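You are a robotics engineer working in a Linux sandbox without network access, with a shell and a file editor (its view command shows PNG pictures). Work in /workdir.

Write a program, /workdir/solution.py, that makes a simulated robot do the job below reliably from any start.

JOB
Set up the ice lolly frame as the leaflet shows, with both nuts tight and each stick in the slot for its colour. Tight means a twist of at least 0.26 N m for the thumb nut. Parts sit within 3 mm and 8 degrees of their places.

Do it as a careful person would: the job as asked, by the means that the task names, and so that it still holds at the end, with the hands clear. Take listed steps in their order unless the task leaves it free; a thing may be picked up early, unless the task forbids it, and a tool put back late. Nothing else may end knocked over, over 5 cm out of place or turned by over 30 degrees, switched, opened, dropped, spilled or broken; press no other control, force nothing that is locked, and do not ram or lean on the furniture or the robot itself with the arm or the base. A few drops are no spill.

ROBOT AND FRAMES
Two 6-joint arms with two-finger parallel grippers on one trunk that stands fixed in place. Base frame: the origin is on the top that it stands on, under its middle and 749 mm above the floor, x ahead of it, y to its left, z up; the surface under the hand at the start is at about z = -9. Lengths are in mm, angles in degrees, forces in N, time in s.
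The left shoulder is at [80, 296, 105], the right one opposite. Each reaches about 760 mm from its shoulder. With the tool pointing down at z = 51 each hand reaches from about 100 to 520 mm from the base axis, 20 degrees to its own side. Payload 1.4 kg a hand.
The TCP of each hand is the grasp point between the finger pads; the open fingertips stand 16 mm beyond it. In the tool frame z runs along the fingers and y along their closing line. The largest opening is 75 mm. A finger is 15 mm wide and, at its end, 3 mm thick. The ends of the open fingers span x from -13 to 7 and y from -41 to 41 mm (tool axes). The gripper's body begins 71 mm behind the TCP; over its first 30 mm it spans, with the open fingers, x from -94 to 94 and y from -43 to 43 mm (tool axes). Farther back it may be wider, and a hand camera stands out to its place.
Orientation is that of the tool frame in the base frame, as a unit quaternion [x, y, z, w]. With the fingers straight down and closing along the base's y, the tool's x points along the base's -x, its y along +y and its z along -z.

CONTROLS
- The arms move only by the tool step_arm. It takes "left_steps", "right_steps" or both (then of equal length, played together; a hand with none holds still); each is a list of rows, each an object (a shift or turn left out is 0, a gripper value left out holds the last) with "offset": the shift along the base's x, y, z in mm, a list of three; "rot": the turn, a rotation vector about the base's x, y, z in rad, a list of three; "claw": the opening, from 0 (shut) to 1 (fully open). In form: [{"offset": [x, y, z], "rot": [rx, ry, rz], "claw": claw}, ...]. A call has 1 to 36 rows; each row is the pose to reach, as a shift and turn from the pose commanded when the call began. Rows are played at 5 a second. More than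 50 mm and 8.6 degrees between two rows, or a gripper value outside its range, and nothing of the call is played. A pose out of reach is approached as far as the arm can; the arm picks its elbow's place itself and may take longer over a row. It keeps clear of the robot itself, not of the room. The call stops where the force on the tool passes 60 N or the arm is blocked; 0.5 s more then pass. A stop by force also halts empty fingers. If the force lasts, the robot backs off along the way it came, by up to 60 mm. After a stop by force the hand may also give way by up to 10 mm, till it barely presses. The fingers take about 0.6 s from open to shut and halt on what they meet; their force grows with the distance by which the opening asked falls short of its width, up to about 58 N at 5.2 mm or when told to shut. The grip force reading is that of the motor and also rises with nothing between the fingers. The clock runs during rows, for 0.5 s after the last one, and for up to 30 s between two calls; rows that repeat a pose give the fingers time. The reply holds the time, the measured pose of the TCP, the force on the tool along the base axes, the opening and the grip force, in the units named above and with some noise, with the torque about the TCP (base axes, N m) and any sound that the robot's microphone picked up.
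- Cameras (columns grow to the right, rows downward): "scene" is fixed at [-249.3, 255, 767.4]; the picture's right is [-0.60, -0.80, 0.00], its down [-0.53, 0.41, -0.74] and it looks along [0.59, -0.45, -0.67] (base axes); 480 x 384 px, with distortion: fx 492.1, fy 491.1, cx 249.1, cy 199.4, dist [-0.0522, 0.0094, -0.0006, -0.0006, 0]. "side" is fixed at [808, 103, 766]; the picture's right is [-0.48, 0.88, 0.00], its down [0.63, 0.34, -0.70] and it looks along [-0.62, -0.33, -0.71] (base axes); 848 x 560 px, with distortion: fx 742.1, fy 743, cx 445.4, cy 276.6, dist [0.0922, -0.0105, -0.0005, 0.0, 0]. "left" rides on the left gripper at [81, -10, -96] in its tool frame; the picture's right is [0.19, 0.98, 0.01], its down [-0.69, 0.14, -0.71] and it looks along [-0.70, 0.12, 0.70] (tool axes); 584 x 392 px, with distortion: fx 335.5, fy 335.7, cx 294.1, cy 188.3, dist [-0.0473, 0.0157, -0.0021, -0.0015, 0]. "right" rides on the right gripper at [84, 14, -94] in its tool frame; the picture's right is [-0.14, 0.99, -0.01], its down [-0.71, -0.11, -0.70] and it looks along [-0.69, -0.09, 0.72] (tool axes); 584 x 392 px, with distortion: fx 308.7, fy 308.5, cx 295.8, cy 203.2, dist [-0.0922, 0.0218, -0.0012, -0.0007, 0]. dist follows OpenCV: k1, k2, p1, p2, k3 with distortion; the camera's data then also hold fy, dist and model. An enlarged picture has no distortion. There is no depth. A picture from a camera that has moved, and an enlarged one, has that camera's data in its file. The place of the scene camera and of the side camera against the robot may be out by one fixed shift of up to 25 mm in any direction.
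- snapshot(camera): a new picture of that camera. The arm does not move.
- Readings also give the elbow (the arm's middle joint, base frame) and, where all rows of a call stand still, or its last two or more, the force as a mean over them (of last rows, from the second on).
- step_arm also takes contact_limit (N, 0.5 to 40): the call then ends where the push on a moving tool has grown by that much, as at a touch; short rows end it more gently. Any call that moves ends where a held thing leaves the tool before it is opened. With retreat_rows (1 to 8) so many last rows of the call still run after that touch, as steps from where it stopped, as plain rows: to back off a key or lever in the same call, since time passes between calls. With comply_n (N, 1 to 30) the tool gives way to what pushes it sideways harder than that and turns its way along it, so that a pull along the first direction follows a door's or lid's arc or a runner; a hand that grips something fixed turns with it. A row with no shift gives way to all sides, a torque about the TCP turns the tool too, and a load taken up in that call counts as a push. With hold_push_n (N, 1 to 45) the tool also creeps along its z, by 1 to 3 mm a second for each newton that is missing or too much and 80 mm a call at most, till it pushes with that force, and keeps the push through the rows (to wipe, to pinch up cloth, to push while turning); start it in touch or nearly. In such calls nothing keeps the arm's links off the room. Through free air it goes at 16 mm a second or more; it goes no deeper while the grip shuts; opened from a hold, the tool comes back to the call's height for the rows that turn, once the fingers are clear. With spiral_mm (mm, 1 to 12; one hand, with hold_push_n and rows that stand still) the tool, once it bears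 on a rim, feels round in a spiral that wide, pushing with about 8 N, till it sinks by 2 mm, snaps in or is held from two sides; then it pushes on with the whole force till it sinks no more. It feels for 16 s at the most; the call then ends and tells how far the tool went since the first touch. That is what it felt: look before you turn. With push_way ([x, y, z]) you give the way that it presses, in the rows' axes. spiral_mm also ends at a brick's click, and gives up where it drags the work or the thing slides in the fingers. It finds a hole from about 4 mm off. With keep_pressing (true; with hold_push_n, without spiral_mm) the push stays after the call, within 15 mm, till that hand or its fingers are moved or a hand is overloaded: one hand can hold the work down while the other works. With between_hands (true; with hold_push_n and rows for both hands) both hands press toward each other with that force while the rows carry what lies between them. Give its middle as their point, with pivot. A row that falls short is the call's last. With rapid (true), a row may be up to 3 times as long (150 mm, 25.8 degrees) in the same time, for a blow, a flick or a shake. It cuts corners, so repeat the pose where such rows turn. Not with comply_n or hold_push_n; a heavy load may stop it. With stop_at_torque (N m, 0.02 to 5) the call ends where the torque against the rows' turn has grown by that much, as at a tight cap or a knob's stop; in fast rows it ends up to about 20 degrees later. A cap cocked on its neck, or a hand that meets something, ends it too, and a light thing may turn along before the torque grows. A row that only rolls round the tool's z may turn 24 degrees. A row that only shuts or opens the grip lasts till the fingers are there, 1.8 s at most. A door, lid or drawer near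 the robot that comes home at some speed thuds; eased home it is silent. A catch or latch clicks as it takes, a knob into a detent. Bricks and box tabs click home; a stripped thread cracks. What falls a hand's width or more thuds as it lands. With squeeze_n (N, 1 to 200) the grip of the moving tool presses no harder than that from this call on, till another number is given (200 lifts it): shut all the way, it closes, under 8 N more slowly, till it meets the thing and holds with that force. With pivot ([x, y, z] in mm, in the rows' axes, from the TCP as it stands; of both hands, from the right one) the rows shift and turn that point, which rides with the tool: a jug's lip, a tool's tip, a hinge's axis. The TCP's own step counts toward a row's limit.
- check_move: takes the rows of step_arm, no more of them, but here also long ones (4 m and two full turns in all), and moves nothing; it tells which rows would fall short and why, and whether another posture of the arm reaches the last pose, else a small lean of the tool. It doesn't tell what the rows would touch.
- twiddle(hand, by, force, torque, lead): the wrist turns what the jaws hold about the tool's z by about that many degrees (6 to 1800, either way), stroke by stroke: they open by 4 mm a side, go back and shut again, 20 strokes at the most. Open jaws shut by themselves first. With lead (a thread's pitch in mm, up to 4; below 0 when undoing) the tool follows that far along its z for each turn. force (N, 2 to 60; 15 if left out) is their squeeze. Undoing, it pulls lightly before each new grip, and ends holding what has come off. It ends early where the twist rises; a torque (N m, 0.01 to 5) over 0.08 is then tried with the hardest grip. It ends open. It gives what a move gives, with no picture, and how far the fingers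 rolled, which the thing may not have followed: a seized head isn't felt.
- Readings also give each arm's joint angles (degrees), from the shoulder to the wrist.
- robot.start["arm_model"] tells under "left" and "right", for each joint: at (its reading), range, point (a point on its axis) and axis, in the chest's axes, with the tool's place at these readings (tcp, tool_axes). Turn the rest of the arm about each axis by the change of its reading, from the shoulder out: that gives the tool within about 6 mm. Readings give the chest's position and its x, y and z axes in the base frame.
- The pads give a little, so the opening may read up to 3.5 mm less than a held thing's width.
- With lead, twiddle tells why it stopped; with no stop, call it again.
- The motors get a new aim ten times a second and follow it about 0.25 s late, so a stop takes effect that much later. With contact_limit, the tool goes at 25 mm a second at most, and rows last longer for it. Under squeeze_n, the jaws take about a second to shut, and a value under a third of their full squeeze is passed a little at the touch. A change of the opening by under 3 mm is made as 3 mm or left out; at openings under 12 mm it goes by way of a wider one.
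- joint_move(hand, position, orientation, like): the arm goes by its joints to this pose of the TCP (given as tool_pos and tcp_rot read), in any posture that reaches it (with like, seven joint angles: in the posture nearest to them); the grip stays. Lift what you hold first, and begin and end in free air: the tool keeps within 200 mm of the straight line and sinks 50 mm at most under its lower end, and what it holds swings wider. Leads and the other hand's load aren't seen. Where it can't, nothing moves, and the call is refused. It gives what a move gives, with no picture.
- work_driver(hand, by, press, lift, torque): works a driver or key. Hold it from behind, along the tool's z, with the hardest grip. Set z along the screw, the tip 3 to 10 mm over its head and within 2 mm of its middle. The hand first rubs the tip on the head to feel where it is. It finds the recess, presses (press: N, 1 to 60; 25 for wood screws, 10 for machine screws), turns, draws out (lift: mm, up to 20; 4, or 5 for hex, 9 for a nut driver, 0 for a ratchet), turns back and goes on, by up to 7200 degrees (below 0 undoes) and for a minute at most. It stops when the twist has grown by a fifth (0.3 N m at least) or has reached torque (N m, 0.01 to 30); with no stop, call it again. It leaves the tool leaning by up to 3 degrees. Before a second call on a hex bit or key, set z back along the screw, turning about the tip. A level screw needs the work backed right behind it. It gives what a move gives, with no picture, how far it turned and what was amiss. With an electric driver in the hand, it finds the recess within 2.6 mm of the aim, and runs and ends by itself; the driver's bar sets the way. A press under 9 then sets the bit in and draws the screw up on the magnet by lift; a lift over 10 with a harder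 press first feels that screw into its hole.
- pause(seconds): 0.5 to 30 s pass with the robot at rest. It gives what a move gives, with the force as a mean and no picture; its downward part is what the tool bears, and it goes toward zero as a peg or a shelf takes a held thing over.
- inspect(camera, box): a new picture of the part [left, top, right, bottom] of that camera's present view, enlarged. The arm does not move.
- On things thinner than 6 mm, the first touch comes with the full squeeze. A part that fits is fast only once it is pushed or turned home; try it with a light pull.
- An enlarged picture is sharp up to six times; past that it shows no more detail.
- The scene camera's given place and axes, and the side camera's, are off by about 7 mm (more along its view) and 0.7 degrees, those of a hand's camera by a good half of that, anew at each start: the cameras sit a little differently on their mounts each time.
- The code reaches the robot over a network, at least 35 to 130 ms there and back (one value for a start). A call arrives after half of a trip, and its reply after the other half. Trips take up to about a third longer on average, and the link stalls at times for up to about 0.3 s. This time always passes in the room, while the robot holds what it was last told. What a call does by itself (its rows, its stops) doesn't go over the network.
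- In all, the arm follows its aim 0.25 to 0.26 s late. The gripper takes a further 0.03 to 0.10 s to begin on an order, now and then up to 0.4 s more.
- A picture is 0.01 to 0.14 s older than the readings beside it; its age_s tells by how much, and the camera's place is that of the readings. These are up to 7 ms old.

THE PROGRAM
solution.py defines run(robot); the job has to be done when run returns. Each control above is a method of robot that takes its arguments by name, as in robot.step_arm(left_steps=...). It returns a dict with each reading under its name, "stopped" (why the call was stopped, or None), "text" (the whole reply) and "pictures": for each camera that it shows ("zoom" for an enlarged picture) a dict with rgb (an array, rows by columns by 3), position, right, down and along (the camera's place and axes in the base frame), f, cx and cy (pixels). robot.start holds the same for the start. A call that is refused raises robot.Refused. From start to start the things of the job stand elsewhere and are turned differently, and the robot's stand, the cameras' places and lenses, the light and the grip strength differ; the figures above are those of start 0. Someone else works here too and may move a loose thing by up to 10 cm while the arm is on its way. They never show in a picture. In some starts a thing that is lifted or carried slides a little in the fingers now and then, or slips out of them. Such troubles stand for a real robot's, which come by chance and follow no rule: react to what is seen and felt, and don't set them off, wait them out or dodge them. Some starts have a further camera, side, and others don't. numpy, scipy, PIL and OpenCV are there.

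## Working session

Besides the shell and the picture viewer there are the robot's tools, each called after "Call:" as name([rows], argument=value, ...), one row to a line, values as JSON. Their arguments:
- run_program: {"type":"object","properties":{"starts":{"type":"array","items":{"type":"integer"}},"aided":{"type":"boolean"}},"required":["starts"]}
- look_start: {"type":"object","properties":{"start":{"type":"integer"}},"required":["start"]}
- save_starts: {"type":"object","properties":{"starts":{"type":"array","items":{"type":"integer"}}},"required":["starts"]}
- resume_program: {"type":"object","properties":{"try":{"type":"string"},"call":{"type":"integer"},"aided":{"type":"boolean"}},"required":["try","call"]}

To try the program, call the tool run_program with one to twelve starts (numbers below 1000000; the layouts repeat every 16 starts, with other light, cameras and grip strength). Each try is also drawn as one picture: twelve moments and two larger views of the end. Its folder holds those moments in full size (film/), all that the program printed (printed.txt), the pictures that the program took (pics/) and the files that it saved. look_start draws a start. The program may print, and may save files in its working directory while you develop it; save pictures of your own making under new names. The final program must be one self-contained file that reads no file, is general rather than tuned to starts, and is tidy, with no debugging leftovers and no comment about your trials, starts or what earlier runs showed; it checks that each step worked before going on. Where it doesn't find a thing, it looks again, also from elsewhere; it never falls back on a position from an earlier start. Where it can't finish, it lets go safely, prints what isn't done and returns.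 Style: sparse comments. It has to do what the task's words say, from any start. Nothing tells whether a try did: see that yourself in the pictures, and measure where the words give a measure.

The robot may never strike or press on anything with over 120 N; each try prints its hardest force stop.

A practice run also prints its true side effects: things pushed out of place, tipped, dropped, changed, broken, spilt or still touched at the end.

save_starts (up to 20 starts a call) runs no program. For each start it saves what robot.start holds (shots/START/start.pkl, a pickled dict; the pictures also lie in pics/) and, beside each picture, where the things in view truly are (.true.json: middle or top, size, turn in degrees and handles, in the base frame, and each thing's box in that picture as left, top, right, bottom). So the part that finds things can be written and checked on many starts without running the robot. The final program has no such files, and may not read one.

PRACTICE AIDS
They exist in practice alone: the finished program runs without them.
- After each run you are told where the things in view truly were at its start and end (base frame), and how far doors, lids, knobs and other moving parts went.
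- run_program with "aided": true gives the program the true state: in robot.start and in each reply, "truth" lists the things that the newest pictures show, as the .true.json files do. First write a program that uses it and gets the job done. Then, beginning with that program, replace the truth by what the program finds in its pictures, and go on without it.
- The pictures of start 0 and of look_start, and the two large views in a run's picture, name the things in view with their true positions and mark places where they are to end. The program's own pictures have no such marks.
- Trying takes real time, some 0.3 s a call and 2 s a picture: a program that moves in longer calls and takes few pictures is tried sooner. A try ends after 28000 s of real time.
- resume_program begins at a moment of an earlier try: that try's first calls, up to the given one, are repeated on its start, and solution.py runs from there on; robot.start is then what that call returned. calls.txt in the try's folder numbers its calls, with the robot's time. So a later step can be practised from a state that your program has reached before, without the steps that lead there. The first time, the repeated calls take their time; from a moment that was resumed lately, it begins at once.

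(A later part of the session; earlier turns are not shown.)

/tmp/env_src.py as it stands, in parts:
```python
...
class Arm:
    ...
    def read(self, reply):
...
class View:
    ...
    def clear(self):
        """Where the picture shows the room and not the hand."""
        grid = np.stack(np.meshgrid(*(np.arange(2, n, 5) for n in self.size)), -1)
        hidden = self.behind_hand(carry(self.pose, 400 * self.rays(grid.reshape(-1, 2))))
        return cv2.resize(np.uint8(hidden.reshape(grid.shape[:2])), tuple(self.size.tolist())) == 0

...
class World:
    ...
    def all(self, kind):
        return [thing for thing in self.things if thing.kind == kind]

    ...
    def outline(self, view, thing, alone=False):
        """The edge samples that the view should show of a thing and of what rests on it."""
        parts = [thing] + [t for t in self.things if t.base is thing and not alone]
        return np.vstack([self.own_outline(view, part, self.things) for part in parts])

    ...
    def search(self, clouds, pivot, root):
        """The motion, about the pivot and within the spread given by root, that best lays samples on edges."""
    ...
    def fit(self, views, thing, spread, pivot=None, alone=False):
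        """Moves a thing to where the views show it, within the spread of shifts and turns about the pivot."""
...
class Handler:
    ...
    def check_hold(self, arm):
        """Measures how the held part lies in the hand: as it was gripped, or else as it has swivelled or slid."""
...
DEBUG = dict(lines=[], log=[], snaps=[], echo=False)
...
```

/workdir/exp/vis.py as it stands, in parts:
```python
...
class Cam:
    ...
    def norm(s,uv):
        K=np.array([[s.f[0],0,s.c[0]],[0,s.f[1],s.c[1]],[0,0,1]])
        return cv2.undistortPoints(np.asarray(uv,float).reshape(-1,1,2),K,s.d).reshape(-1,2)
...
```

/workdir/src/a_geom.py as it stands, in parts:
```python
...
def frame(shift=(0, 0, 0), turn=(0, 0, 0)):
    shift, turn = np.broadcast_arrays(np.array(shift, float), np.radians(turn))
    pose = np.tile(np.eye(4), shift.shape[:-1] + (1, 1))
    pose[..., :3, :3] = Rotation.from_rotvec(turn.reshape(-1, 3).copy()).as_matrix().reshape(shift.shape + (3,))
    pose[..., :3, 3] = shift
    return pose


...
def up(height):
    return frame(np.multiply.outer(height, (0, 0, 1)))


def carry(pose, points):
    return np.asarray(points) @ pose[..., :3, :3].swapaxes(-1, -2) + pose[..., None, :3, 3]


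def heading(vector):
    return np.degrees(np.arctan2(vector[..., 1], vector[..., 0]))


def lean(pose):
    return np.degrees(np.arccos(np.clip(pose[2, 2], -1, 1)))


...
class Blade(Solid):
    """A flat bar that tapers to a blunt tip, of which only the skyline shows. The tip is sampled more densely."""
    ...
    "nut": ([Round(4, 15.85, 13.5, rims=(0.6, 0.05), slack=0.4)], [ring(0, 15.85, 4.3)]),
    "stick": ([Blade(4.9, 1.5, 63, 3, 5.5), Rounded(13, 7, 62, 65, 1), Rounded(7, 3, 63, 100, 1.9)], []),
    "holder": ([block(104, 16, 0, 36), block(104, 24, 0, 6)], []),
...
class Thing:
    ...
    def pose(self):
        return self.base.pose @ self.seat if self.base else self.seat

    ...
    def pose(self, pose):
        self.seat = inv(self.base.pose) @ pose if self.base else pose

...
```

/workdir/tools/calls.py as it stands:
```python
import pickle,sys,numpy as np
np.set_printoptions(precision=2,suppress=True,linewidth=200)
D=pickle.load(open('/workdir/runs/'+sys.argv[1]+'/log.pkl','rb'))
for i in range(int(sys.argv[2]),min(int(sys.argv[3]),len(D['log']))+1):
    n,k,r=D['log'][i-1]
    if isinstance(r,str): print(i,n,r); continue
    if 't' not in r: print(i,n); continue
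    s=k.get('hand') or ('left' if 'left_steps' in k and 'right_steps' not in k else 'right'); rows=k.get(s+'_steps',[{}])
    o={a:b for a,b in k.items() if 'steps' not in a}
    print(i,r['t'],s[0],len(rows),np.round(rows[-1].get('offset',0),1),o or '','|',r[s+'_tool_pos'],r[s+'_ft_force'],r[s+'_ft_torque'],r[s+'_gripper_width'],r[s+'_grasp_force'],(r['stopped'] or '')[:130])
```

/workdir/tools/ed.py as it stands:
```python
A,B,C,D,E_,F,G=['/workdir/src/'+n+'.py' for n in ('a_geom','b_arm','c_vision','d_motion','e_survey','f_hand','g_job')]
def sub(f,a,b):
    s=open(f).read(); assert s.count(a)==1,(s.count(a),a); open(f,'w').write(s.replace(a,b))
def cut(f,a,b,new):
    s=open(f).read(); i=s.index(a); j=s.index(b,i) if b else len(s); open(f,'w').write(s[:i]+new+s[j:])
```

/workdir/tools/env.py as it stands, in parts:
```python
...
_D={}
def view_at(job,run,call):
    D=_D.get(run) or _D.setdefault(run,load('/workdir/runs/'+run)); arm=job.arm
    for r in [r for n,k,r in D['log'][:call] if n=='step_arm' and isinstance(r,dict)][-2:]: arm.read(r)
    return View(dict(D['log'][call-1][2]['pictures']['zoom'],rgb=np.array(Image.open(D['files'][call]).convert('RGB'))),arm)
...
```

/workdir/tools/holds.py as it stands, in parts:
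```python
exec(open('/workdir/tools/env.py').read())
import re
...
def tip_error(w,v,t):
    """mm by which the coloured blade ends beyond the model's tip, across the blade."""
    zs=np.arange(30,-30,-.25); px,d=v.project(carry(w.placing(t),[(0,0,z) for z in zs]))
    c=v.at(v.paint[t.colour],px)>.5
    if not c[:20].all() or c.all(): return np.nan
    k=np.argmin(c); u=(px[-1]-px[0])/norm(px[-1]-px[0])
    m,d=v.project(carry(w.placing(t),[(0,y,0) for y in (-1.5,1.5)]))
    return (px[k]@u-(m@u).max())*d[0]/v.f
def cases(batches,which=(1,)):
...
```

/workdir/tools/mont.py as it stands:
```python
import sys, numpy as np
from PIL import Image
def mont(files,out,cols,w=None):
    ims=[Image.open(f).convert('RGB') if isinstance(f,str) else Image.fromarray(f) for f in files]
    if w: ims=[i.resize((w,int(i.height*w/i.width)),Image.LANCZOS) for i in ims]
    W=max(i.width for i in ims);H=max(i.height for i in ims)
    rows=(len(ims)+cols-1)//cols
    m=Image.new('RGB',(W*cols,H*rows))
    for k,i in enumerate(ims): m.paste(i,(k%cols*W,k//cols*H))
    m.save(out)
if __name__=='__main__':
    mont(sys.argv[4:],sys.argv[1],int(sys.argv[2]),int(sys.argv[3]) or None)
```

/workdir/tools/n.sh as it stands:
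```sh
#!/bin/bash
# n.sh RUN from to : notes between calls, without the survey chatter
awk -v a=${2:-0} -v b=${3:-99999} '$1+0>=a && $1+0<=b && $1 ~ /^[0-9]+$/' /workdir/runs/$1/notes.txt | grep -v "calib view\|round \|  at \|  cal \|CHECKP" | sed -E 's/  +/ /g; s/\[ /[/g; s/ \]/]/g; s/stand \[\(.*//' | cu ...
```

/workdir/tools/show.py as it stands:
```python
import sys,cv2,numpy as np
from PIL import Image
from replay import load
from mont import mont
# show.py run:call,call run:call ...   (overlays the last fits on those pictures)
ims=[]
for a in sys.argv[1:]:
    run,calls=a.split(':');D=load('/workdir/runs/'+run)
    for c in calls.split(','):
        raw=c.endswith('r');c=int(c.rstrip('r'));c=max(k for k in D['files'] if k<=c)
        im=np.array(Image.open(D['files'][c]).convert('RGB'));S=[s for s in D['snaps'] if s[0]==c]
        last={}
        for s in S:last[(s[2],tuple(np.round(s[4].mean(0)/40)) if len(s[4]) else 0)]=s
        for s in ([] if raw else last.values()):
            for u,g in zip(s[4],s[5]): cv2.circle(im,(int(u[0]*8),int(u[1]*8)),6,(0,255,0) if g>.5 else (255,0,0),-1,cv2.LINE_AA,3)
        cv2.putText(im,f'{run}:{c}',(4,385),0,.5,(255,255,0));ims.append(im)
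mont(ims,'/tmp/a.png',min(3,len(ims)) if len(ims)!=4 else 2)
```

View /tmp/a.png

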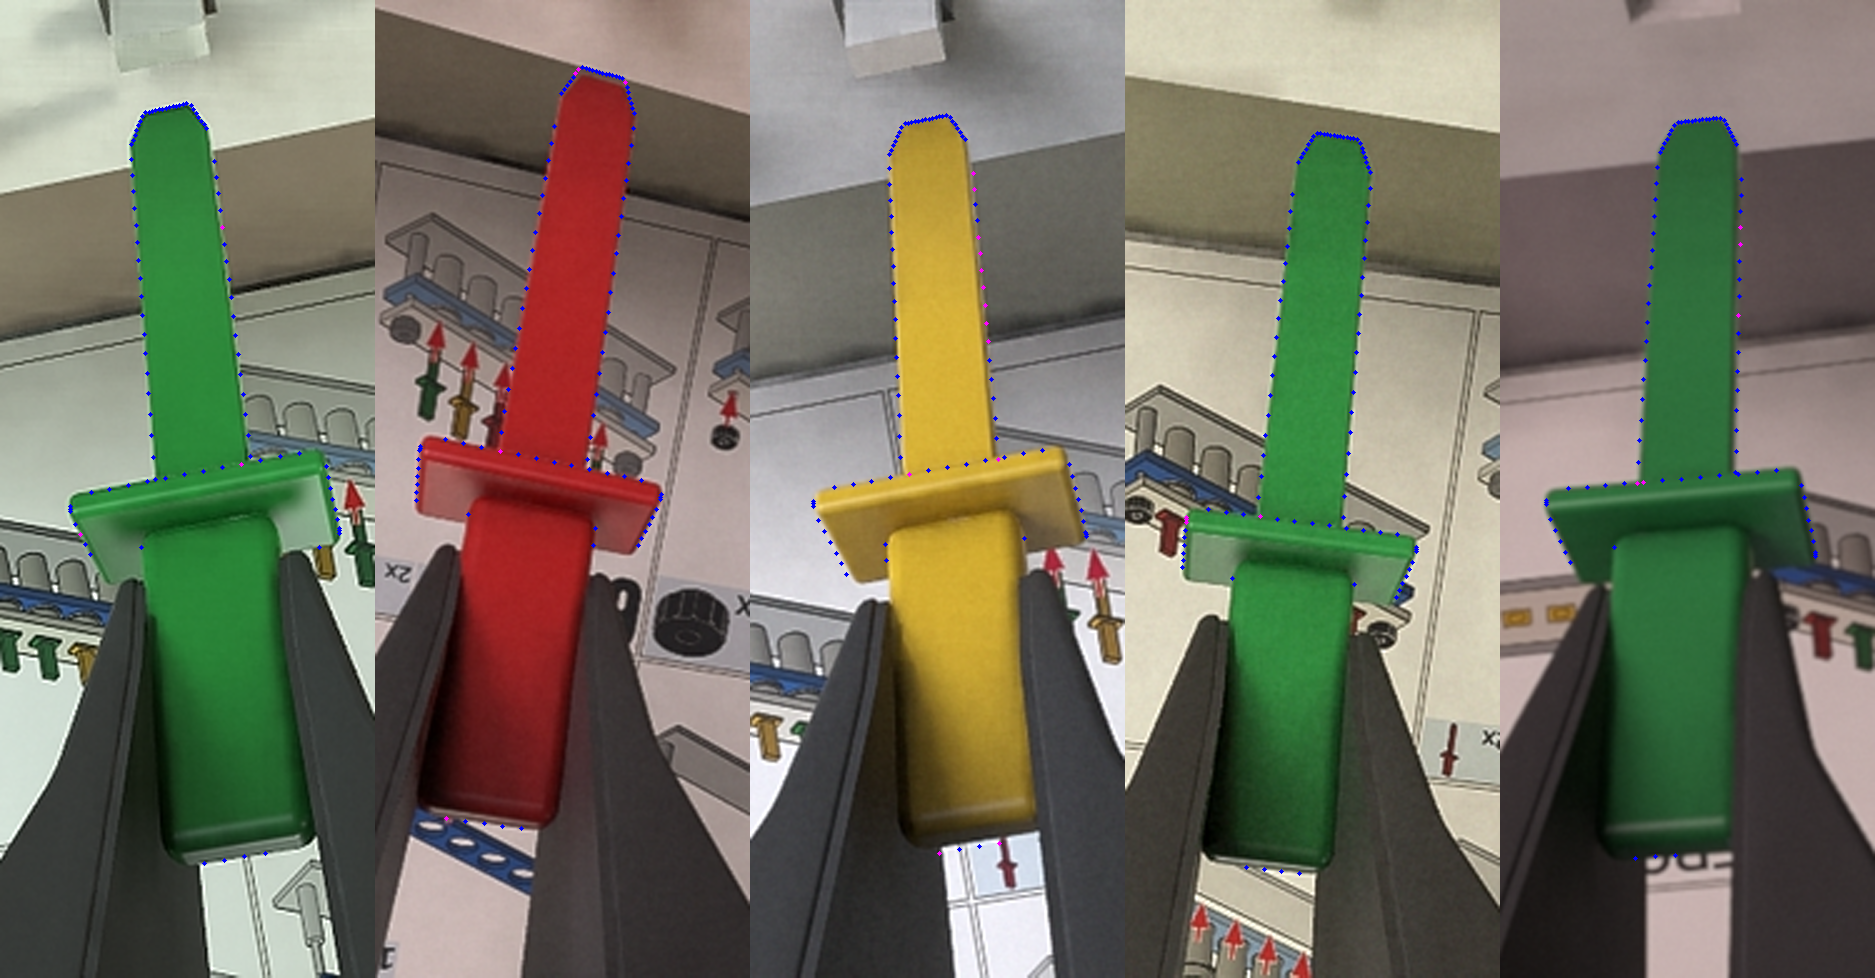

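```bash
cd /workdir; export OMP_NUM_THREADS=1; python3 - <<'EOF'
import sys; sys.path.append('/workdir/tools')
from ed import *
if 'Blade(5, 1.5' in open(A).read(): sub(A,"Blade(5, 1.5, 63, 3, 6)","Blade(4.9, 1.5, 63, 3, 5.5)")
EOF
(python3 tools/holds.py 0 036 027 | tail -20; echo;  python3 tools/holds.py 1 036 027 | tail -20) > /tmp/o1.txt &
cat > /tmp/t.py <<'EOF'
__name__='x'; exec(open('/workdir/tools/holds.py').read())
E=[]; rng=np.random.default_rng(0)
for run,c,job,v,t in cases(['036','027']):
    w=job.world; arm=job.arm
    pivot = frame((arm.pose @ up(10))[:3, 3], (0, 0, heading(arm.pose[:3, 1]) - 90)); s,a=rng.uniform(-6,6),rng.uniform(-12,12)
    t.pose=pivot@frame((0,0,s),(0,a,0))@inv(pivot)@t.pose; arm.gripped=t.seat
    try: job.handler.check_hold(arm)
    except Lost: print('LOST')
    e=tip_error(w,v,t); E.append(e); DEBUG['snaps'].clear()
    if not abs(e)<1.2: print(run,c,'%.1f | %.1f %.1f'%(e,s,a),DEBUG['lines'][-1][9:])
print(len(E),np.nanmedian(E),np.nanpercentile(np.abs(E),[50,90,100]))
EOF
python3 /tmp/t.py | tail -20; wait; cat /tmp/o1.txt
```

```text
036_start130 544 nan | -0.6 7.1  green stick 13.80 [0.86 0.87 0.86] [ 0.51  0.18  0.67  0.52 -5.55 -0.17] SLID
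036_start130 713 -2.7 | -3.6 10.6  green stick 13.80 [0.46 0.55 0.64] [ 0.13  0.16  4.62  0.67 -8.78 -0.14] SLID
036_start132 651 nan | -1.0 5.6  green stick 12.70 [0.83 0.89 0.82] [ 1.42 -0.28  0.07 -0.06 -6.48 -0.06] SLID
036_start132 684 nan | 2.5 10.4  green stick 12.70 [0.66 0.74 0.85] [  0.48   0.14  -2.98  -0.11 -10.85  -0.13] SLID
036_start133 632 -1.4 | 5.8 11.0  green stick 13.30 [0.55 0.52 0.84] [  0.85  -0.05  -7.89   0.14 -10.48  -0.38] SLID
027_start100 575 nan | 5.1 -10.4  red stick 12.80 [0.53 0.65 0.88] [-0.23 -0.81 -5.77  0.04  9.55 -0.31] SLID
027_start100 622 15.4 | -1.9 -1.7  green stick 12.70 [0.65 0.84 0.84] [ 4.25 -0.36  1.16 -0.    2.6   0.51] SLID
027_start100 647 16.6 | 5.6 1.5  green stick 12.70 [0.71 0.69 0.85] [ 0.3  -0.41 -4.45 -0.3  -2.24 -0.19] SLID
027_start103 582 9.6 | -5.1 3.7  red stick 14.10 [0.44 0.47 0.87] [ 0.32  0.19  5.89 -0.41 -5.06  0.31] SLID
027_start103 617 nan | -2.7 4.9  green stick 14.10 [0.84 0.87 0.84] [ 4.05 -0.6   0.33  0.26 -3.85  0.12] SLID
027_start103 668 16.2 | 5.3 -9.0  yellow stick 14.10 [0.57 0.66 0.79] [-0.18  0.08 -4.5   0.04 13.63  0.  ] SLID
027_start103 693 nan | 4.4 -10.6  yellow stick 14.10 [0.47 0.86 0.75] [-3.22  0.24 -1.16 -0.59  6.01 -0.05] SLID
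027_start103 715 nan | -1.4 -1.7  green stick 14.10 [0.89 0.85 0.82] [ 3.06 -0.17  0.49  0.06  0.04  0.47] 
027_start103 765 nan | -0.1 11.4  red stick 14.10 [0.75 0.87 0.86] [  1.42   0.04  -0.26  -0.78 -11.44  -0.19] SLID
027_start34 580 16.1 | -2.2 -7.5  green stick 13.90 [0.64 0.89 0.88] [ 3.09  0.25  0.9  -0.69  8.99  0.27] SLID
112 -0.011884420337622187 [ 0.15  0.54 16.61]
027_start104 594 -14.4  green stick 13.50 [0.84 0.81 0.79] [ 0.62  0.07 -0.28 -0.06  0.   -0.14] 
027_start104 617 nan  yellow stick 13.80 [0.89 0.86 0.77] [ 2.58  0.41 -0.53  0.59 -0.01  0.38] 
027_start104 641 1.1  yellow stick 13.80 [0.87 0.83 0.8 ] [ 1.64 -0.07 -0.29 -0.25  0.02  0.8 ] 
027_start107 558 nan  red stick 12.20 [0.89 0.85 0.84] [-0.26  0.15 -0.14 -0.2  -0.02  0.3 ] 
027_start107 581 nan  green stick 12.20 [0.96 0.92 0.89] [-0.92  0.12 -0.02  0.4   0.01 -0.2 ] 
027_start107 604 nan  yellow stick 12.20 [0.91 0.85 0.85] [-0.3   0.18 -0.34 -0.41 -0.   -0.05] 
027_start107 639 6.0  yellow stick 12.20 [0.93 0.9  0.88] [-0.29 -0.12  0.35  0.41  0.01  0.03] 
027_start107 684 0.4  red stick 12.20 [0.93 0.93 0.92] [ 0.18  0.05  0.45 -0.15 -0.74 -0.15] SLID
027_start110 552 nan  green stick 13.60 [0.81 0.81 0.76] [ 2.06 -0.07 -0.7   0.82  1.18  0.02] SLID
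027_start110 576 nan  yellow stick 13.90 [0.83 0.81 0.78] [ 1.82  0.1  -1.36  0.24 -0.19 -0.53] 
027_start110 599 nan  red stick 13.90 [0.94 0.91 0.85] [ 2.02  0.11 -0.21  0.17  0.08 -0.01] 
027_start110 656 -13.7  yellow stick 13.90 [0.86 0.84 0.8 ] [ 0.7   0.89 -0.27  0.79 -0.07 -0.08] 
027_start34 578 nan  green stick 13.90 [0.9  0.89 0.85] [ 0.94  0.16  0.23 -0.6   0.01 -0.14] 
027_start34 601 -17.1  yellow stick 13.90 [0.84 0.82 0.8 ] [0.39 0.15 0.18 0.49 0.01 0.68] 
027_start34 625 nan  red stick 13.90 [0.91 0.86 0.84] [ 1.9   0.05  0.02 -0.37 -0.02  0.23] 
027_start34 699 -0.3  green stick 13.90 [0.89 0.92 0.89] [ 1.82  0.18  1.07 -0.42  0.5   0.09] SLID
027_start57 610 -12.5  green stick 12.40 [0.93 0.91 0.9 ] [ 0.88  0.23 -0.2  -0.03 -0.06 -0.22] 
027_start57 635 nan  yellow stick 12.60 [0.94 0.92 0.89] [ 0.81 -0.   -0.25  0.27  0.05  0.23] 
027_start57 659 -12.1  yellow stick 12.60 [0.94 0.89 0.88] [ 1.45  0.29  0.31  0.14 -0.01 -0.37] 
112 0.18288460134837717 [ 0.37 13.35 21.17]

036_start132 651 nan  green stick 12.70 [0.92 0.86 0.83] [ 1.54 -0.36 -0.92  0.28 -0.09 -0.05] 
036_start132 684 nan  green stick 12.70 [0.92 0.88 0.87] [ 0.44  0.1  -0.67 -0.05 -0.01  0.16] 
036_start133 632 -1.4  green stick 13.30 [0.87 0.85 0.84] [-1.45  0.09 -1.44  0.21  0.05 -0.13] 
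027_start100 575 nan  red stick 12.80 [0.92 0.9  0.87] [ 0.71 -0.84 -0.71  0.14 -0.1  -0.24] 
027_start100 622 15.3  green stick 12.70 [0.89 0.86 0.84] [ 1.92 -0.04  0.7  -0.16  0.02  0.25] 
027_start100 647 16.1  green stick 12.70 [0.93 0.89 0.85] [ 1.53 -0.46  0.63 -0.28  0.03  0.8 ] 
027_start101 570 0.2  red stick 13.40 [0.86 0.9  0.87] [ 1.13  0.39  0.27 -0.26 -1.45 -0.25] SLID
027_start101 593 -1.0  green stick 13.40 [0.88 0.88 0.83] [ 0.88  0.39  0.59 -0.35  0.23  0.03] 
027_start103 582 8.1  red stick 14.10 [0.92 0.89 0.87] [ 1.55  0.06  0.51 -0.27  0.01  0.15] 
027_start103 617 nan  green stick 14.10 [0.81 0.86 0.84] [ 1.25  0.19 -0.09 -0.65 -3.08 -0.26] SLID
027_start103 668 nan  yellow stick 14.10 [0.9  0.87 0.86] [-0.97  0.04  0.63 -0.19  0.05 -0.08] 
027_start103 693 nan  yellow stick 14.10 [0.94 0.89 0.89] [ 0.31  0.18  0.85 -0.4   0.04  0.  ] 
027_start103 715 nan  green stick 14.10 [0.88 0.87 0.82] [ 0.27  0.47 -0.01 -0.11 -0.01  0.03] 
027_start103 765 nan  red stick 14.10 [0.9  0.86 0.86] [ 1.42  0.04 -0.37 -0.75 -0.02 -0.25] 
027_start107 560 -0.0  red stick 12.20 [0.86 0.89 0.86] [-0.57  0.18  0.41 -0.44 -1.32  0.26] SLID
027_start107 606 -0.0  yellow stick 12.20 [0.85 0.83 0.88] [ 0.04  0.49 -2.9  -0.18  0.07 -0.49] SLID
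027_start110 554 -0.0  green stick 13.60 [0.87 0.89 0.84] [ 1.89  0.28 -0.24  0.43  1.05  0.24] SLID
027_start110 578 0.0  yellow stick 13.90 [0.84 0.87 0.86] [ 1.05  0.34 -0.87  0.46 -0.73 -0.31] SLID
027_start34 580 16.9  green stick 13.90 [0.92 0.91 0.89] [ 0.75  0.43  0.05 -0.84  0.07 -0.24] 
112 -0.021306357800082616 [ 0.14  0.51 16.93]
```

```bash
cd /workdir; export OMP_NUM_THREADS=1; python3 tools/show.py 027_start100:622,575 027_start103:582,617 027_start34:580 036_start132:651
```

```text
(no output)
```

View /tmp/a.png

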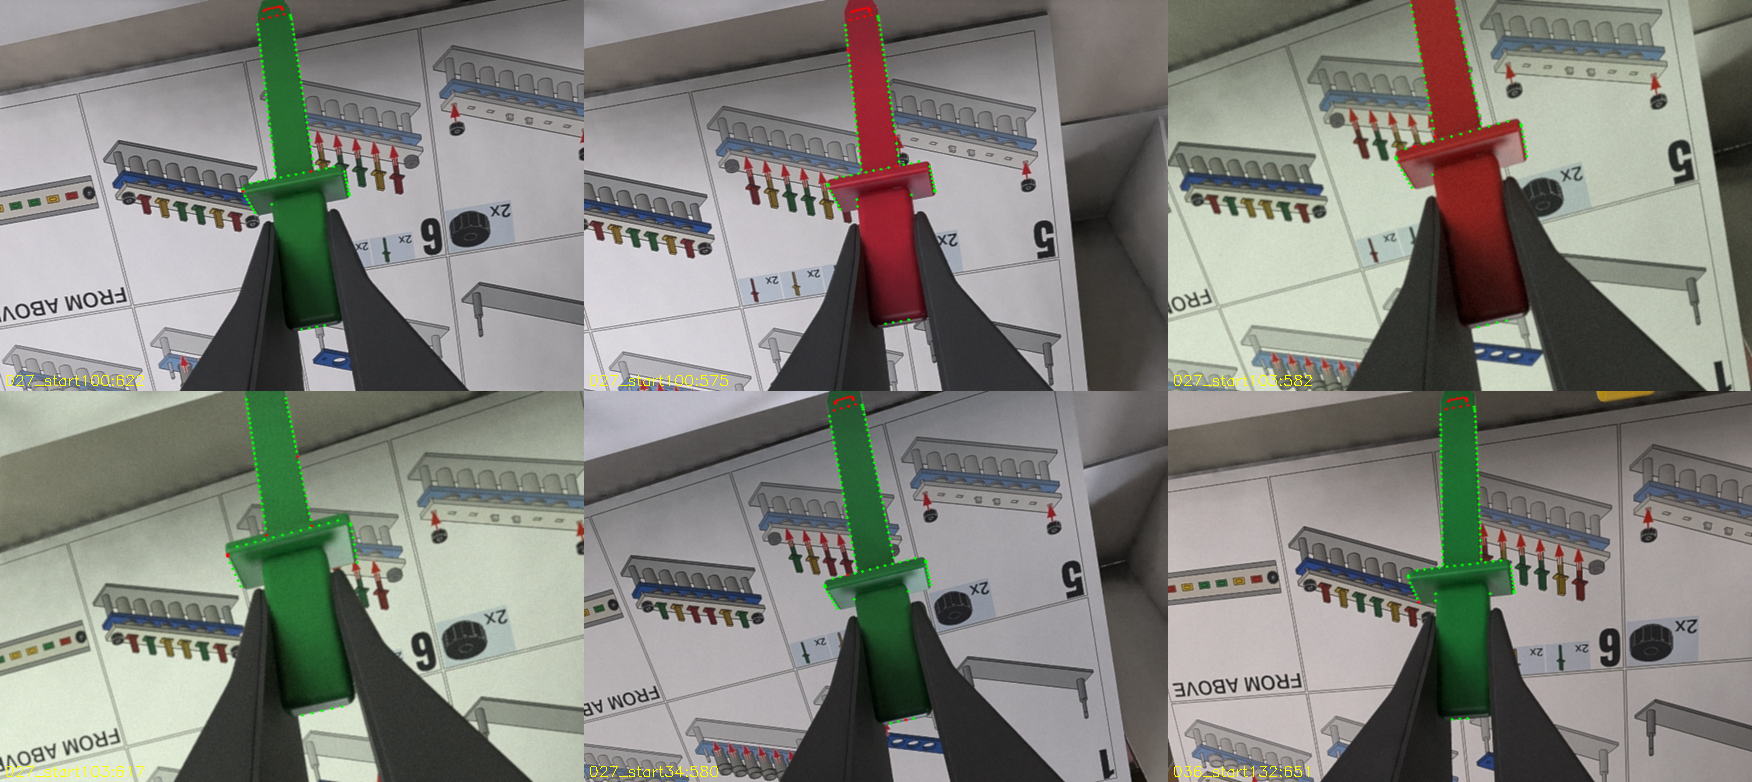

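```bash
cd /workdir; export OMP_NUM_THREADS=1; cat > /tmp/t.py <<'EOF'
__name__='x'; exec(open('/workdir/tools/holds.py').read())
R={0:[],1:[]}
for run,c,job,v,t in cases(sys.argv[1:],(0,1,2,3)):
    w=job.world; arm=job.arm
    e=w.outline(v,t); seen=int((norm(e[:,:3]-t.pose[:3,3],axis=1)<4).sum()>5)
    try: job.handler.check_hold(arm)
    except Lost: print('LOST',run,c)
    q=np.array(re.search(r'\[([^\]]*)\]',DEBUG['lines'][-1])[1].split(),float)+(0,.03,.05); DEBUG['snaps'].clear()
    R[seen].append(q[1:]-q[0])
    if not seen and (q[1:]-q[0]).max()>.08: print(run,c,DEBUG['lines'][-1][9:])
for k in R: print(k,len(R[k]),np.percentile(R[k],[50,90,97,100],axis=0).T)
EOF
python3 /tmp/t.py 036 > /tmp/o1.txt & python3 /tmp/t.py 027; wait; cat /tmp/o1.txt; tools/n.sh 036_start127 579 616 150 | grep -v settle; tools/n.sh 036_start127 679 716 150 | grep -E "sight|TRUE|close"; python3 tools/show.py 036_start127:581,583,585,600,602,681
```

```text
027_start107 610  yellow stick 12.20 [0.8  0.84 0.88] [ 0.02  0.25 -2.43 -0.44 -0.88 -0.7 ] SLID
0 111 [[0.   0.02 0.03 0.07]
 [0.   0.01 0.02 0.13]]
1 105 [[0.   0.03 0.06 0.11]
 [0.   0.04 0.07 0.14]]
036_start127 575  green stick 14.40 [0.72 0.7  0.87] [ 0.97 -0.13 -3.44  0.15  1.37  0.11] SLID
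036_start127 768  green stick 14.40 [0.8  0.85 0.84] [ 0.47 -0.09 -0.41  0.08 -4.01 -0.97] SLID
036_start128 633  red stick 12.70 [0.84 0.79 0.87] [ 0.13  0.26 -3.15  0.01  0.56  0.01] SLID
036_start128 678  green stick 12.70 [0.82 0.83 0.85] [ 0.19  0.12 -2.98 -0.16 -0.64 -0.33] SLID
036_start129 584  green stick 12.60 [0.76 0.77 0.82] [ 0.43 -0.06 -3.13 -0.37  0.31  0.18] SLID
036_start129 603  yellow stick 12.90 [0.59 0.78 0.85] [ 0.37 -0.45 -2.45 -0.11 -0.89 -0.05] SLID
0 102 [[0.   0.02 0.05 0.22]
 [0.   0.03 0.09 0.31]]
1 130 [[0.   0.02 0.05 0.11]
 [0.   0.03 0.12 0.15]]
579 seated 0.97 [-0.08 0.84 -0.33 -0.1 0.24 -0.1]
579 TRUE green stick [333.0, 258.0, 88.0] -97.00 tilt 0 [34.0, 141.0] off [-5.3 1.5 -6.6] 
579 STEP Step(kind='stick', colour='yellow', x=np.float64(-63.0), z=39, entry=101) [0.45, 0.0, 0.43, 0.0]
579 pick yellow stick left [342.44 -75.19 6.41 0.96 0.94 83.77] tilt 30.00
581 sight yellow stick 0.88 [1.44 0.08 -0.07 -1.56 -0.54 -0.36]
583 sight yellow stick 0.84 [-0.06 1.91 -0.03 -0.18 -0.58 -0.04]
585 sight yellow stick 0.57 [2.01 6. -0.01 0.36 -1.5 -0.17]
585 TRUE yellow stick [341.0, -73.0, 52.0] -96.00 tilt 0 [-1.0, 106.0] off [6.6 0.9 -7.7] 
585 TROUBLE Lost the yellow stick is not where it should be
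590 again yellow stick 120 6 [0.84]
596 close 0.87 [342.09 -73.95 5.7 0.4 -0.02 83.57]
596 TRUE yellow stick [341.0, -73.0, 52.0] -96.00 tilt 0 [-1.0, 106.0] off [-1.4 1.3 -7.1] 
596 STEP Step(kind='stick', colour='yellow', x=np.float64(-63.0), z=39, entry=101) [0.05, 0.0, 0.38, 0.0]
596 pick yellow stick left [378.86 -79.56 6.41 0.7 0.75 85.03] tilt 30.00
598 sight yellow stick 0.88 [1.33 1.24 -0.07 -1.05 -0.87 -1.97]
600 sight yellow stick 0.85 [-0.39 1.62 -0.01 0.5 -0.09 -0.06]
602 sight yellow stick 0.85 [2.51 6.45 -0.14 -0.68 -1.77 0.51]
602 TROUBLE Trouble the yellow stick has shifted
603 STEP Step(kind='stick', colour='yellow', x=np.float64(-63.0), z=39, entry=101) [0.03, 0.0, 0.06, 0.0]
603 pick yellow stick left [369.99 -75.03 6.28 1.68 -2.39 83.49] tilt 30.00
605 sight yellow stick 0.95 [-2.76 -6.63 0.09 0.72 1.85 0.34]
607 sight yellow stick 0.85 [1.25 -0.83 -0.04 -0.15 -0.08 0.23]
609 sight yellow stick 0.70 [-0.18 6.2 -0.05 -0.57 -0.52 -2.83]
609 TROUBLE Trouble the yellow stick has shifted
610 STEP Step(kind='stick', colour='yellow', x=np.float64(-63.0), z=39, entry=101) [0.03, 0.0, 0.0, 0.0]
610 pick yellow stick left [342.09 -73.95 5.7 0.4 -0.02 83.57] tilt 20.00
612 sight yellow stick 0.90 [-1.2 0. -0.05 -0.56 -0.11 -0.29]
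614 sight yellow stick 0.89 [0.93 -0.26 -0.05 -0.44 -0.29 -0.14]
616 sight yellow stick 0.91 [-0.59 1.14 -0.06 0.59 0.11 0.39]
679 TRUE red stick [317.0, 125.0, 88.0] -98.00 tilt 0 [34.0, 141.0] off [-4.9 1.6 -6.6] 
681 sight yellow stick 0.57 [-0.52 -0.98 0.03 0.32 1.32 0.42]
681 TRUE yellow stick [377.0, -77.0, 52.0] -96.00 tilt 0 [-1.0, 106.0] off [5.1 0.7 -7.7] 
692 close 0.86 [378.83 -78.87 5.97 0.48 0.02 81.73]
692 TRUE yellow stick [377.0, -77.0, 52.0] -96.00 tilt 0 [-1.0, 106.0] off [-2.2 2.2 -7.4] 
694 sight yellow stick 0.72 [-2.54 4.2 -0.09 -0.59 1.7 -0.36]
696 sight yellow stick 0 [1.56 2.34 -0.01 0.15 -1.1 0.13]
696 TRUE yellow stick [377.0, -77.0, 52.0] -96.00 tilt 0 [-1.0, 106.0] off [4.8 1.5 -7.3] 
707 close 0.94 [380.36 -79.14 2.7 0.74 0.67 82.81]
707 TRUE yellow stick [377.0, -77.0, 52.0] -96.00 tilt 0 [-1.0, 106.0] off [-4.4 2.3 -4.1] 
709 sight yellow stick 0.92 [-0.44 -1.59 0.1 -1.78 -0.26 0.68]
711 sight yellow stick 0.93 [-0.74 0.5 0.06 0.4 0.56 -0.68]
713 sight yellow stick 0 [1.14 0.25 0.01 0.46 -0.3 0.24]
713 TRUE yellow stick [377.0, -77.0, 52.0] -96.00 tilt 0 [-1.0, 106.0] off [-4.2 2.3 -4.3] 
```

View /tmp/a.png

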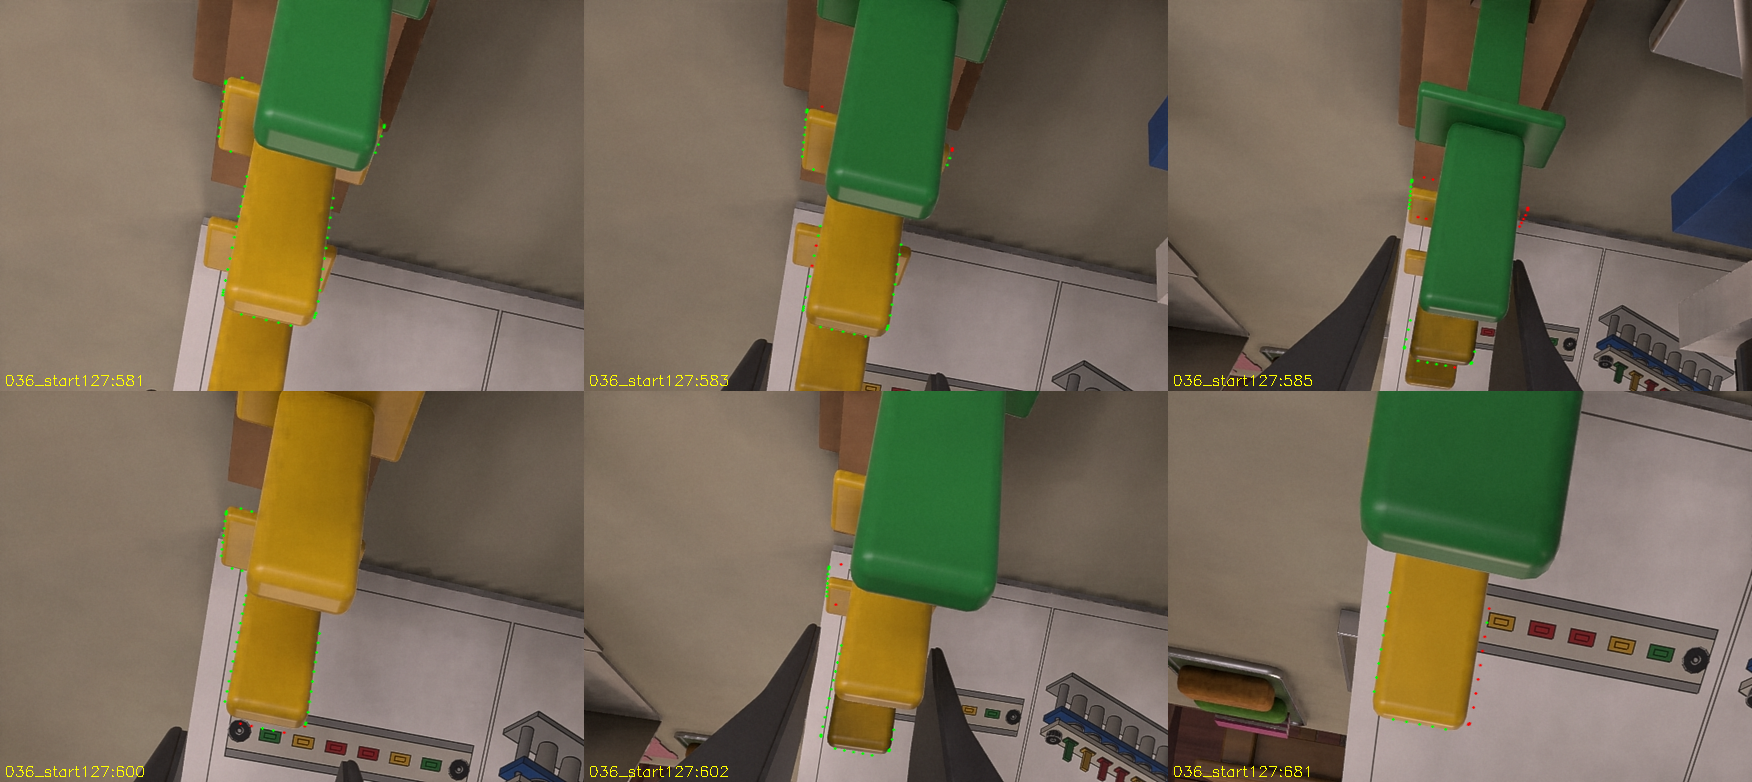

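```bash
cd /workdir; export OMP_NUM_THREADS=1; cat > /tmp/t.py <<'EOF'
__name__='x'; exec(open('/workdir/tools/holds.py').read())
V={'old':((2,2,.1,.5,1,3),0),'z':((1.5,1.5,.6,.5,.5,2),0),'z45':((1.5,1.5,.6,.5,.5,2),45),'old60':((2,2,.1,.5,1,3),60),'t60':((1.5,1,.3,.3,.5,2),60),'t80':((1.5,1,.3,.3,.5,2),80)}
R={k:[] for k in V}; N=[]
for run,c,job,v,t in cases(sys.argv[1:]):
    w=job.world; arm=job.arm; s=open(f'/workdir/runs/{run}/notes.txt').read()
    job.handler.check_hold(arm); seat=t.seat; t.base=None; arm.held=None
    cs=[int(x) for x in re.findall(r'(\d+) +sight \w+ stick',s) if int(x)<c][-3:]; sh=[int(x) for x in re.findall(r'(\d+) +shut',s) if int(x)<c][-1]
    views=[view_at(job,run,k) for k in cs]; arm.read(_D[run]['log'][sh-1][2]); ref=carry(arm.pose@seat,[(0,0,80)])[0]
    t.pose=t.source; N.append([len(w.outline(u,t)) for u in views])
    for k,(sp,least) in V.items():
        t.pose=t.source; qs=[1]; P=[]
        for u in views:
            if len(w.outline(u,t))>=least:
                b=t.pose; t.pose=frame(b[:3,3],(0,0,heading(b[:3,0]))); qs.append(w.fit([u],t,sp,t.pose@up(60)))
            P.append(carry(t.pose,[(0,0,80)])[0])
        R[k].append([*(P[-1]-ref),norm(P[-1]-P[-2]),1-min(qs),lean(t.pose),abs((heading(t.pose[:3,0])-heading(w.all('holder')[0].pose[:3,1])+90)%180-90)])
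    DEBUG['snaps'].clear()
print(np.percentile(N,[0,10,50,90],axis=0))
for k in R: a=np.array(R[k]); print(k,'mean',a.mean(0),'sd',a.std(0)[:3],'max',abs(a).max(0))
EOF
python3 /tmp/t.py 036 > /tmp/o1.txt & python3 /tmp/t.py 027; wait; cat /tmp/o1.txt; for r in 125 131; do tools/n.sh 036_start$r 46 100 150 | grep -vE "settle|stopped|TRUE| at |cal " | head -42; done; tools/n.sh 036_start131 302 312 150
```

```text
[[43.  48.  35. ]
 [54.  54.3 43.3]
 [68.  67.  55. ]
 [92.  92.  92. ]]
old mean [-0.54 -0.18  0.18  0.67  0.1   0.35  0.76] sd [0.84 0.57 0.52] max [2.26 1.46 2.18 2.29 0.3  1.43 3.73]
z mean [ 0.42 -0.31 -0.38  0.72  0.07  0.33  0.32] sd [0.87 0.5  0.65] max [3.26 1.46 2.22 2.27 0.13 0.75 0.96]
z45 mean [ 0.38 -0.26 -0.37  0.6   0.07  0.35  0.33] sd [0.9  0.51 0.62] max [3.34 1.26 2.22 2.27 0.14 0.74 1.79]
old60 mean [-0.61 -0.18  0.2   0.29  0.09  0.44  0.64] sd [1.08 0.68 0.53] max [3.68 1.89 2.17 2.28 0.28 1.62 2.52]
t60 mean [-0.18 -0.26 -0.13  0.32  0.07  0.34  0.42] sd [1.16 0.64 0.6 ] max [3.68 1.89 2.29 2.21 0.21 1.62 1.84]
t80 mean [-0.52 -0.43  0.04  0.35  0.04  0.58  0.86] sd [1.24 0.67 0.65] max [3.68 2.29 2.14 2.21 0.14 2.12 4.14]
[[49.  43.  28. ]
 [59.7 55.  44.7]
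 [80.5 86.5 59. ]
 [92.  92.3 93.3]]
old mean [-0.47  0.06  0.57  0.7   0.12  0.41  0.71] sd [0.99 0.58 0.99] max [2.34 1.35 4.23 3.35 0.29 1.12 3.13]
z mean [ 0.31 -0.1  -0.04  0.69  0.08  0.35  0.41] sd [0.72 0.58 0.99] max [2.35 1.53 4.02 2.1  0.18 0.67 1.18]
z45 mean [ 0.29 -0.09 -0.    0.63  0.08  0.35  0.39] sd [0.71 0.59 1.03] max [2.47 1.54 4.02 2.12 0.18 0.67 1.62]
old60 mean [-0.45  0.11  0.58  0.34  0.1   0.39  0.63] sd [1.06 0.58 1.  ] max [3.07 1.61 4.23 1.41 0.29 1.62 4.77]
t60 mean [-0.05  0.04  0.26  0.3   0.09  0.3   0.41] sd [0.85 0.6  1.01] max [3.07 1.61 4.05 1.12 0.42 1.62 2.78]
t80 mean [-0.47 -0.06  0.42  0.28  0.05  0.55  0.56] sd [1.39 0.75 1.05] max [3.64 1.88 4.05 1.12 0.42 1.8  2.92]
46 leaflet ['red', 'yellow', 'green', 'green', 'yellow', 'red'] [0.6 0.6 0.47 0.48 0.6 0.56]
46 STEP Step(kind='rack', colour=None, x=0, z=64, entry=114.4) [0.0, 0.94]
50 stand 0.82 [-0.64 -1.02 -0.29 -0.02 0. 0.02] [0.07 0.03 0.12 0.02 0.02 0.01]
50 pick rack right [177.47 -182.6 0. -0. -0. -90.16] tilt 0.00
52 sight rack 0.96 [-0.72 -0.36 -0.48 0. -0. 0.13]
54 sight rack 0.95 [-0.13 0.01 -0.35 0. -0. 0.01]
56 sight rack 0.94 [0.02 0.14 0.15 -0. 0. -0.02]
58 shut 50.40 [0.06 0.29 -0.91 -0.04 0.17 0.09] [0.41 1.12 -0.16 -0.02 -0.04 0.05]
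60 hold rack 50.40 [0.94 0.91 0.89] [-0.62 0.53 0.63 0.04 0.25 -0.06] 
62 hold rack 50.40 [0.92 0.89 0.88] [-0.42 0.66 0.61 -0.17 0.13 -0.05] 
62 attempt 0
64 hold rack 50.40 [0.93 0.9 0.88] [-0.48 0.27 0.76 -0.1 0.21 -0.11] 
72 hold rack 50.40 [0.93 0.9 0.88] [-0.55 0.64 0.64 -0.19 0.21 -0.09] 
72 entered [-151.38 -1.68 -5.33 150.02 -0.66 -6.01] [0. -0.7 -0.6 0.01 -0.02 -0.01]
73 down [0.97 -0.43 25.48 0.15 -0.07 0.11] [-4. -2.3 -0.4 0.07 -0.04 -0.01]
74 hold rack 50.40 [0.94 0.9 0.88] [-0.54 0.37 0.29 -0.17 -4.37 -0.29] 
76 down [-8.75 1.18 6.61 -0.17 2.06 -0.53] [-1.3 0.9 -2.8 0. -0.05 0.01]
77 hold rack 50.40 [0.93 0.9 0.88] [-0.4 0.28 0.42 -0.15 -4.26 -0.38] 
79 down [-9.08 1.54 6.19 0.11 2.56 -0.43] [-0.7 -0.9 -3. 0.01 -0.03 -0.02]
80 hold rack 50.40 [0.93 0.89 0.88] [-0.33 0.4 0.52 -0.21 -3.39 -0.36] 
82 down [-7.25 0.4 0.02 0.15 1.63 -0.12] [-2.1 4.5 2.2 -0.49 0.1 -0.1]
85 seated 0.94 [1.44 8.42 0.85 -0.1 0.03 -0.09]
85 TROUBLE Lost the rack is not where it should be
98 measured 0.67 [-9.64 2.57 0. 0. -0. -0.75] [0.04 0.06 0.01 0.01 0.01 0.02]
47 leaflet ['red', 'green', 'yellow', 'yellow', 'green', 'red'] [0.2 0.09 0.28 0.3 0.12 0.24]
50 leaflet ['red', 'green', 'yellow', 'yellow', 'green', 'red'] [0.32 0.14 0.45 0.44 0.18 0.45]
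53 leaflet ['red', 'green', 'yellow', 'yellow', 'green', 'red'] [0.6 0.34 0.6 0.6 0.33 0.6]
53 STEP Step(kind='rack', colour=None, x=0, z=64, entry=114.4) [0.81, 0.0]
57 stand 0.76 [1.31 -0.43 0.7 -0.02 0.01 -0.15] [0.09 0.03 0.13 0.02 0.02 0.01]
57 pick rack left [229.5 154.04 0. -0. -0. -109.82] tilt 0.00
59 sight rack 0.95 [0.23 1. 0.17 -0. 0. -0.17]
61 sight rack 0.95 [0.25 0.16 -0.05 -0. -0. -0.03]
63 sight rack 0.94 [-0.36 0.17 -0.01 0. -0. 0.07]
65 shut 44.80 [-0.02 0.12 0.3 -0.36 0.04 0.04] [-0.33 0.37 0.73 0.02 -0.04 -0.02]
67 hold rack 44.80 [0.95 0.92 0.9] [-0.3 -0.03 0.06 0.11 0.03 -0.] 
69 hold rack 44.80 [0.94 0.91 0.88] [-0.18 -0.23 0.19 0.09 0.04 0.02] 
69 attempt 0
71 hold rack 44.80 [0.93 0.9 0.88] [0.28 -0.23 0.38 0.09 0.03 0.01] 
76 hold rack 44.80 [0.93 0.9 0.88] [0.29 -0.4 0.3 0.15 0.05 -0.02] 
76 entered [-136.65 -0.17 -5.57 134.45 0.36 -7.08] [0.9 -0.4 0.6 0.02 0.02 0.02]
77 down [-0.81 0.1 21.59 0.32 0.23 -0.08] [-4. 2.2 -1.2 -0.06 0.08 -0.01]
78 hold rack 44.80 [0.92 0.89 0.87] [-0.06 -0.7 0.36 0.28 -4.2 0.18] 
80 down [-1.72 -1.79 0.75 -0.67 0.42 -0.07] [0.6 3.7 3.9 -0.29 0.02 0.04]
83 seated 0.94 [-1.21 3.39 -0.66 0.03 0.15 0.04]
83 TROUBLE Lost the rack is not where it should be
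96 measured 0.63 [-4.25 -2.4 0. -0. -0. 0.06] [0.03 0.04 0.01 0.01 0.01 0.02]
302 seated 0.94 [0.61 0.44 1.88 -0.21 0.32 0.]
302 TRUE thumb nut [389.0, 243.0, 105.0] 117.00 tilt 0 [97.0, 112.0] off [-2.6 -1.2 -7.6] 
302 STEP Step(kind='nut', colour=None, x=143, z=107.6, entry=114.4) [0.54, 0.11]
302 pick nut left [282.38 -183.48 -0. 0. 0. 2.5] tilt 20.00
304 sight nut 0.96 [-1.34 -0.03 -1.53 0. 0. -0.]
305 stopped left stopped in row 3 (left hand): the force on the tool changed by as much as was asked; the commanded pose now lies on the row's line, a
306 stopped left stopped in row 3 (left hand): the force on the tool changed by as much as was asked; the commanded pose now lies on the row's line, a
307 stopped left stopped in row 2 (left hand): the force on the tool changed by as much as was asked; the commanded pose now lies on the row's line, a
308 stopped left stopped in row 2 (left hand): the force on the tool changed by as much as was asked; the commanded pose now lies on the row's line, a
308 TROUBLE Blocked the left hand met something
309 STEP Step(kind='nut', colour=None, x=143, z=107.6, entry=114.4) [0.48, 0.0]
309 pick nut left [281.04 -183.57 -1.53 0. 0. 2.5] tilt 30.00
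311 sight nut 0.99 [-0.73 -0.78 0.04 -0. 0. 0.]
312 stopped left stopped in row 3 (left hand): the force on the tool changed by as much as was asked; the commanded pose now lies on the row's line, a
```

```bash
cd /workdir; python3 tools/calls.py 036_start131 303 322 | cut -c1-150; grep -c "stopped in row" runs/036*/notes.txt runs/027*/notes.txt; grep -h "Blocked" runs/02[237]*/notes.txt | head
```

```text
303 489.7 l 26 [-112.3 -426.7  -88.5]  | [277.3, -180.5, 61.3] [-3.4, 9.3, -2.3] [-0.04, -0.06, -0.04] 38.6 0.0 
304 inspect
305 491.2 l 5 [ -1.2  -0.7 -22. ] {'contact_limit': 11} | [277.0, -181.1, 56.1] [-3.5, 8.5, -1.0] [-0.01, 0.0, -0.01] 38.6 0.2 stopped in row 3 (left 
306 492.5 l 4 [ -0.5   0.1 -17.7] {'contact_limit': 11} | [276.9, -180.9, 49.3] [0.5, 0.5, -1.6] [-0.04, 0.04, 0.01] 38.6 0.0 stopped in row 3 (left h
307 493.6 l 3 [ -0.4  -0.1 -10.9] {'contact_limit': 11} | [276.5, -181.4, 47.4] [-0.1, 2.6, -1.2] [0.01, 0.02, 0.0] 38.6 0.1 stopped in row 2 (left ha
308 494.8 l 2 [ 0.   0.4 -9. ] {'contact_limit': 11} | [277.1, -180.9, 45.7] [-0.8, 1.8, -0.7] [-0.06, -0.01, 0.01] 38.6 0.1 stopped in row 2 (left ha
309 496.6 l 6 [ 0.4  1.5 38.2]  | [276.9, -179.6, 85.0] [-1.5, 3.5, 0.3] [-0.02, 0.02, -0.06] 38.6 0.0 
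310 499.4 l 8 [ -2.9  -2.9 -31.1]  | [274.2, -182.0, 51.8] [-1.6, 6.1, -1.5] [-0.03, 0.04, -0.02] 38.6 0.1 
311 inspect
312 500.9 l 3 [ -0.6  -1.5 -14. ] {'contact_limit': 11} | [274.0, -182.5, 50.4] [-1.1, 3.5, -1.0] [0.0, -0.03, 0.0] 38.6 0.0 stopped in row 3 (left ha
313 502.1 l 3 [ -0.3  -1.1 -12.3] {'contact_limit': 11} | [274.7, -181.8, 44.4] [0.1, -0.4, -0.5] [0.0, -0.01, 0.0] 38.6 0.1 stopped in row 3 (left ha
314 503.1 l 2 [-1.  -1.8 -6.3] {'contact_limit': 11} | [273.3, -184.5, 40.0] [-0.1, 3.4, -0.5] [0.03, 0.0, 0.01] 38.6 0.0 
315 inspect
316 504.6 l 4 [  0.2   0.1 -15.3] {'contact_limit': 11} | [273.5, -184.5, 36.6] [-0.6, 2.3, -1.0] [-0.06, 0.0, -0.01] 38.6 0.0 stopped in row 2 (left 
317 505.9 l 3 [  0.4   1.  -13.8] {'contact_limit': 11} | [273.3, -183.9, 31.1] [-0.8, 3.1, -1.4] [-0.03, -0.02, -0.02] 38.6 0.1 stopped in row 3 (lef
318 506.9 l 2 [ 0.6  0.4 -8.3] {'contact_limit': 11} | [273.4, -184.0, 24.1] [1.2, -2.7, 2.1] [0.02, 0.01, -0.02] 38.6 0.0 
319 inspect
320 509.3 l 3 [0. 0. 0.] {'squeeze_n': 30} | [273.3, -184.2, 23.8] [0.3, -0.4, 0.5] [0.0, -0.03, 0.01] 24.6 26.8 
321 511.4 l 7 [ 0.7  1.5 44.9]  | [275.0, -182.8, 68.2] [-2.3, 6.8, -2.3] [-0.06, -0.01, 0.02] 24.6 27.2 
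322 inspect
runs/036_start125/notes.txt:7
runs/036_start126/notes.txt:7
runs/036_start127/notes.txt:4
runs/036_start128/notes.txt:7
runs/036_start129/notes.txt:33
runs/036_start130/notes.txt:11
runs/036_start131/notes.txt:15
runs/036_start132/notes.txt:8
runs/036_start133/notes.txt:16
runs/036_start134/notes.txt:14
runs/027_start100/notes.txt:8
runs/027_start101/notes.txt:7
runs/027_start102/notes.txt:14
runs/027_start103/notes.txt:21
runs/027_start104/notes.txt:5
runs/027_start106/notes.txt:1
runs/027_start107/notes.txt:7
runs/027_start110/notes.txt:6
runs/027_start34/notes.txt:7
runs/027_start57/notes.txt:5
```

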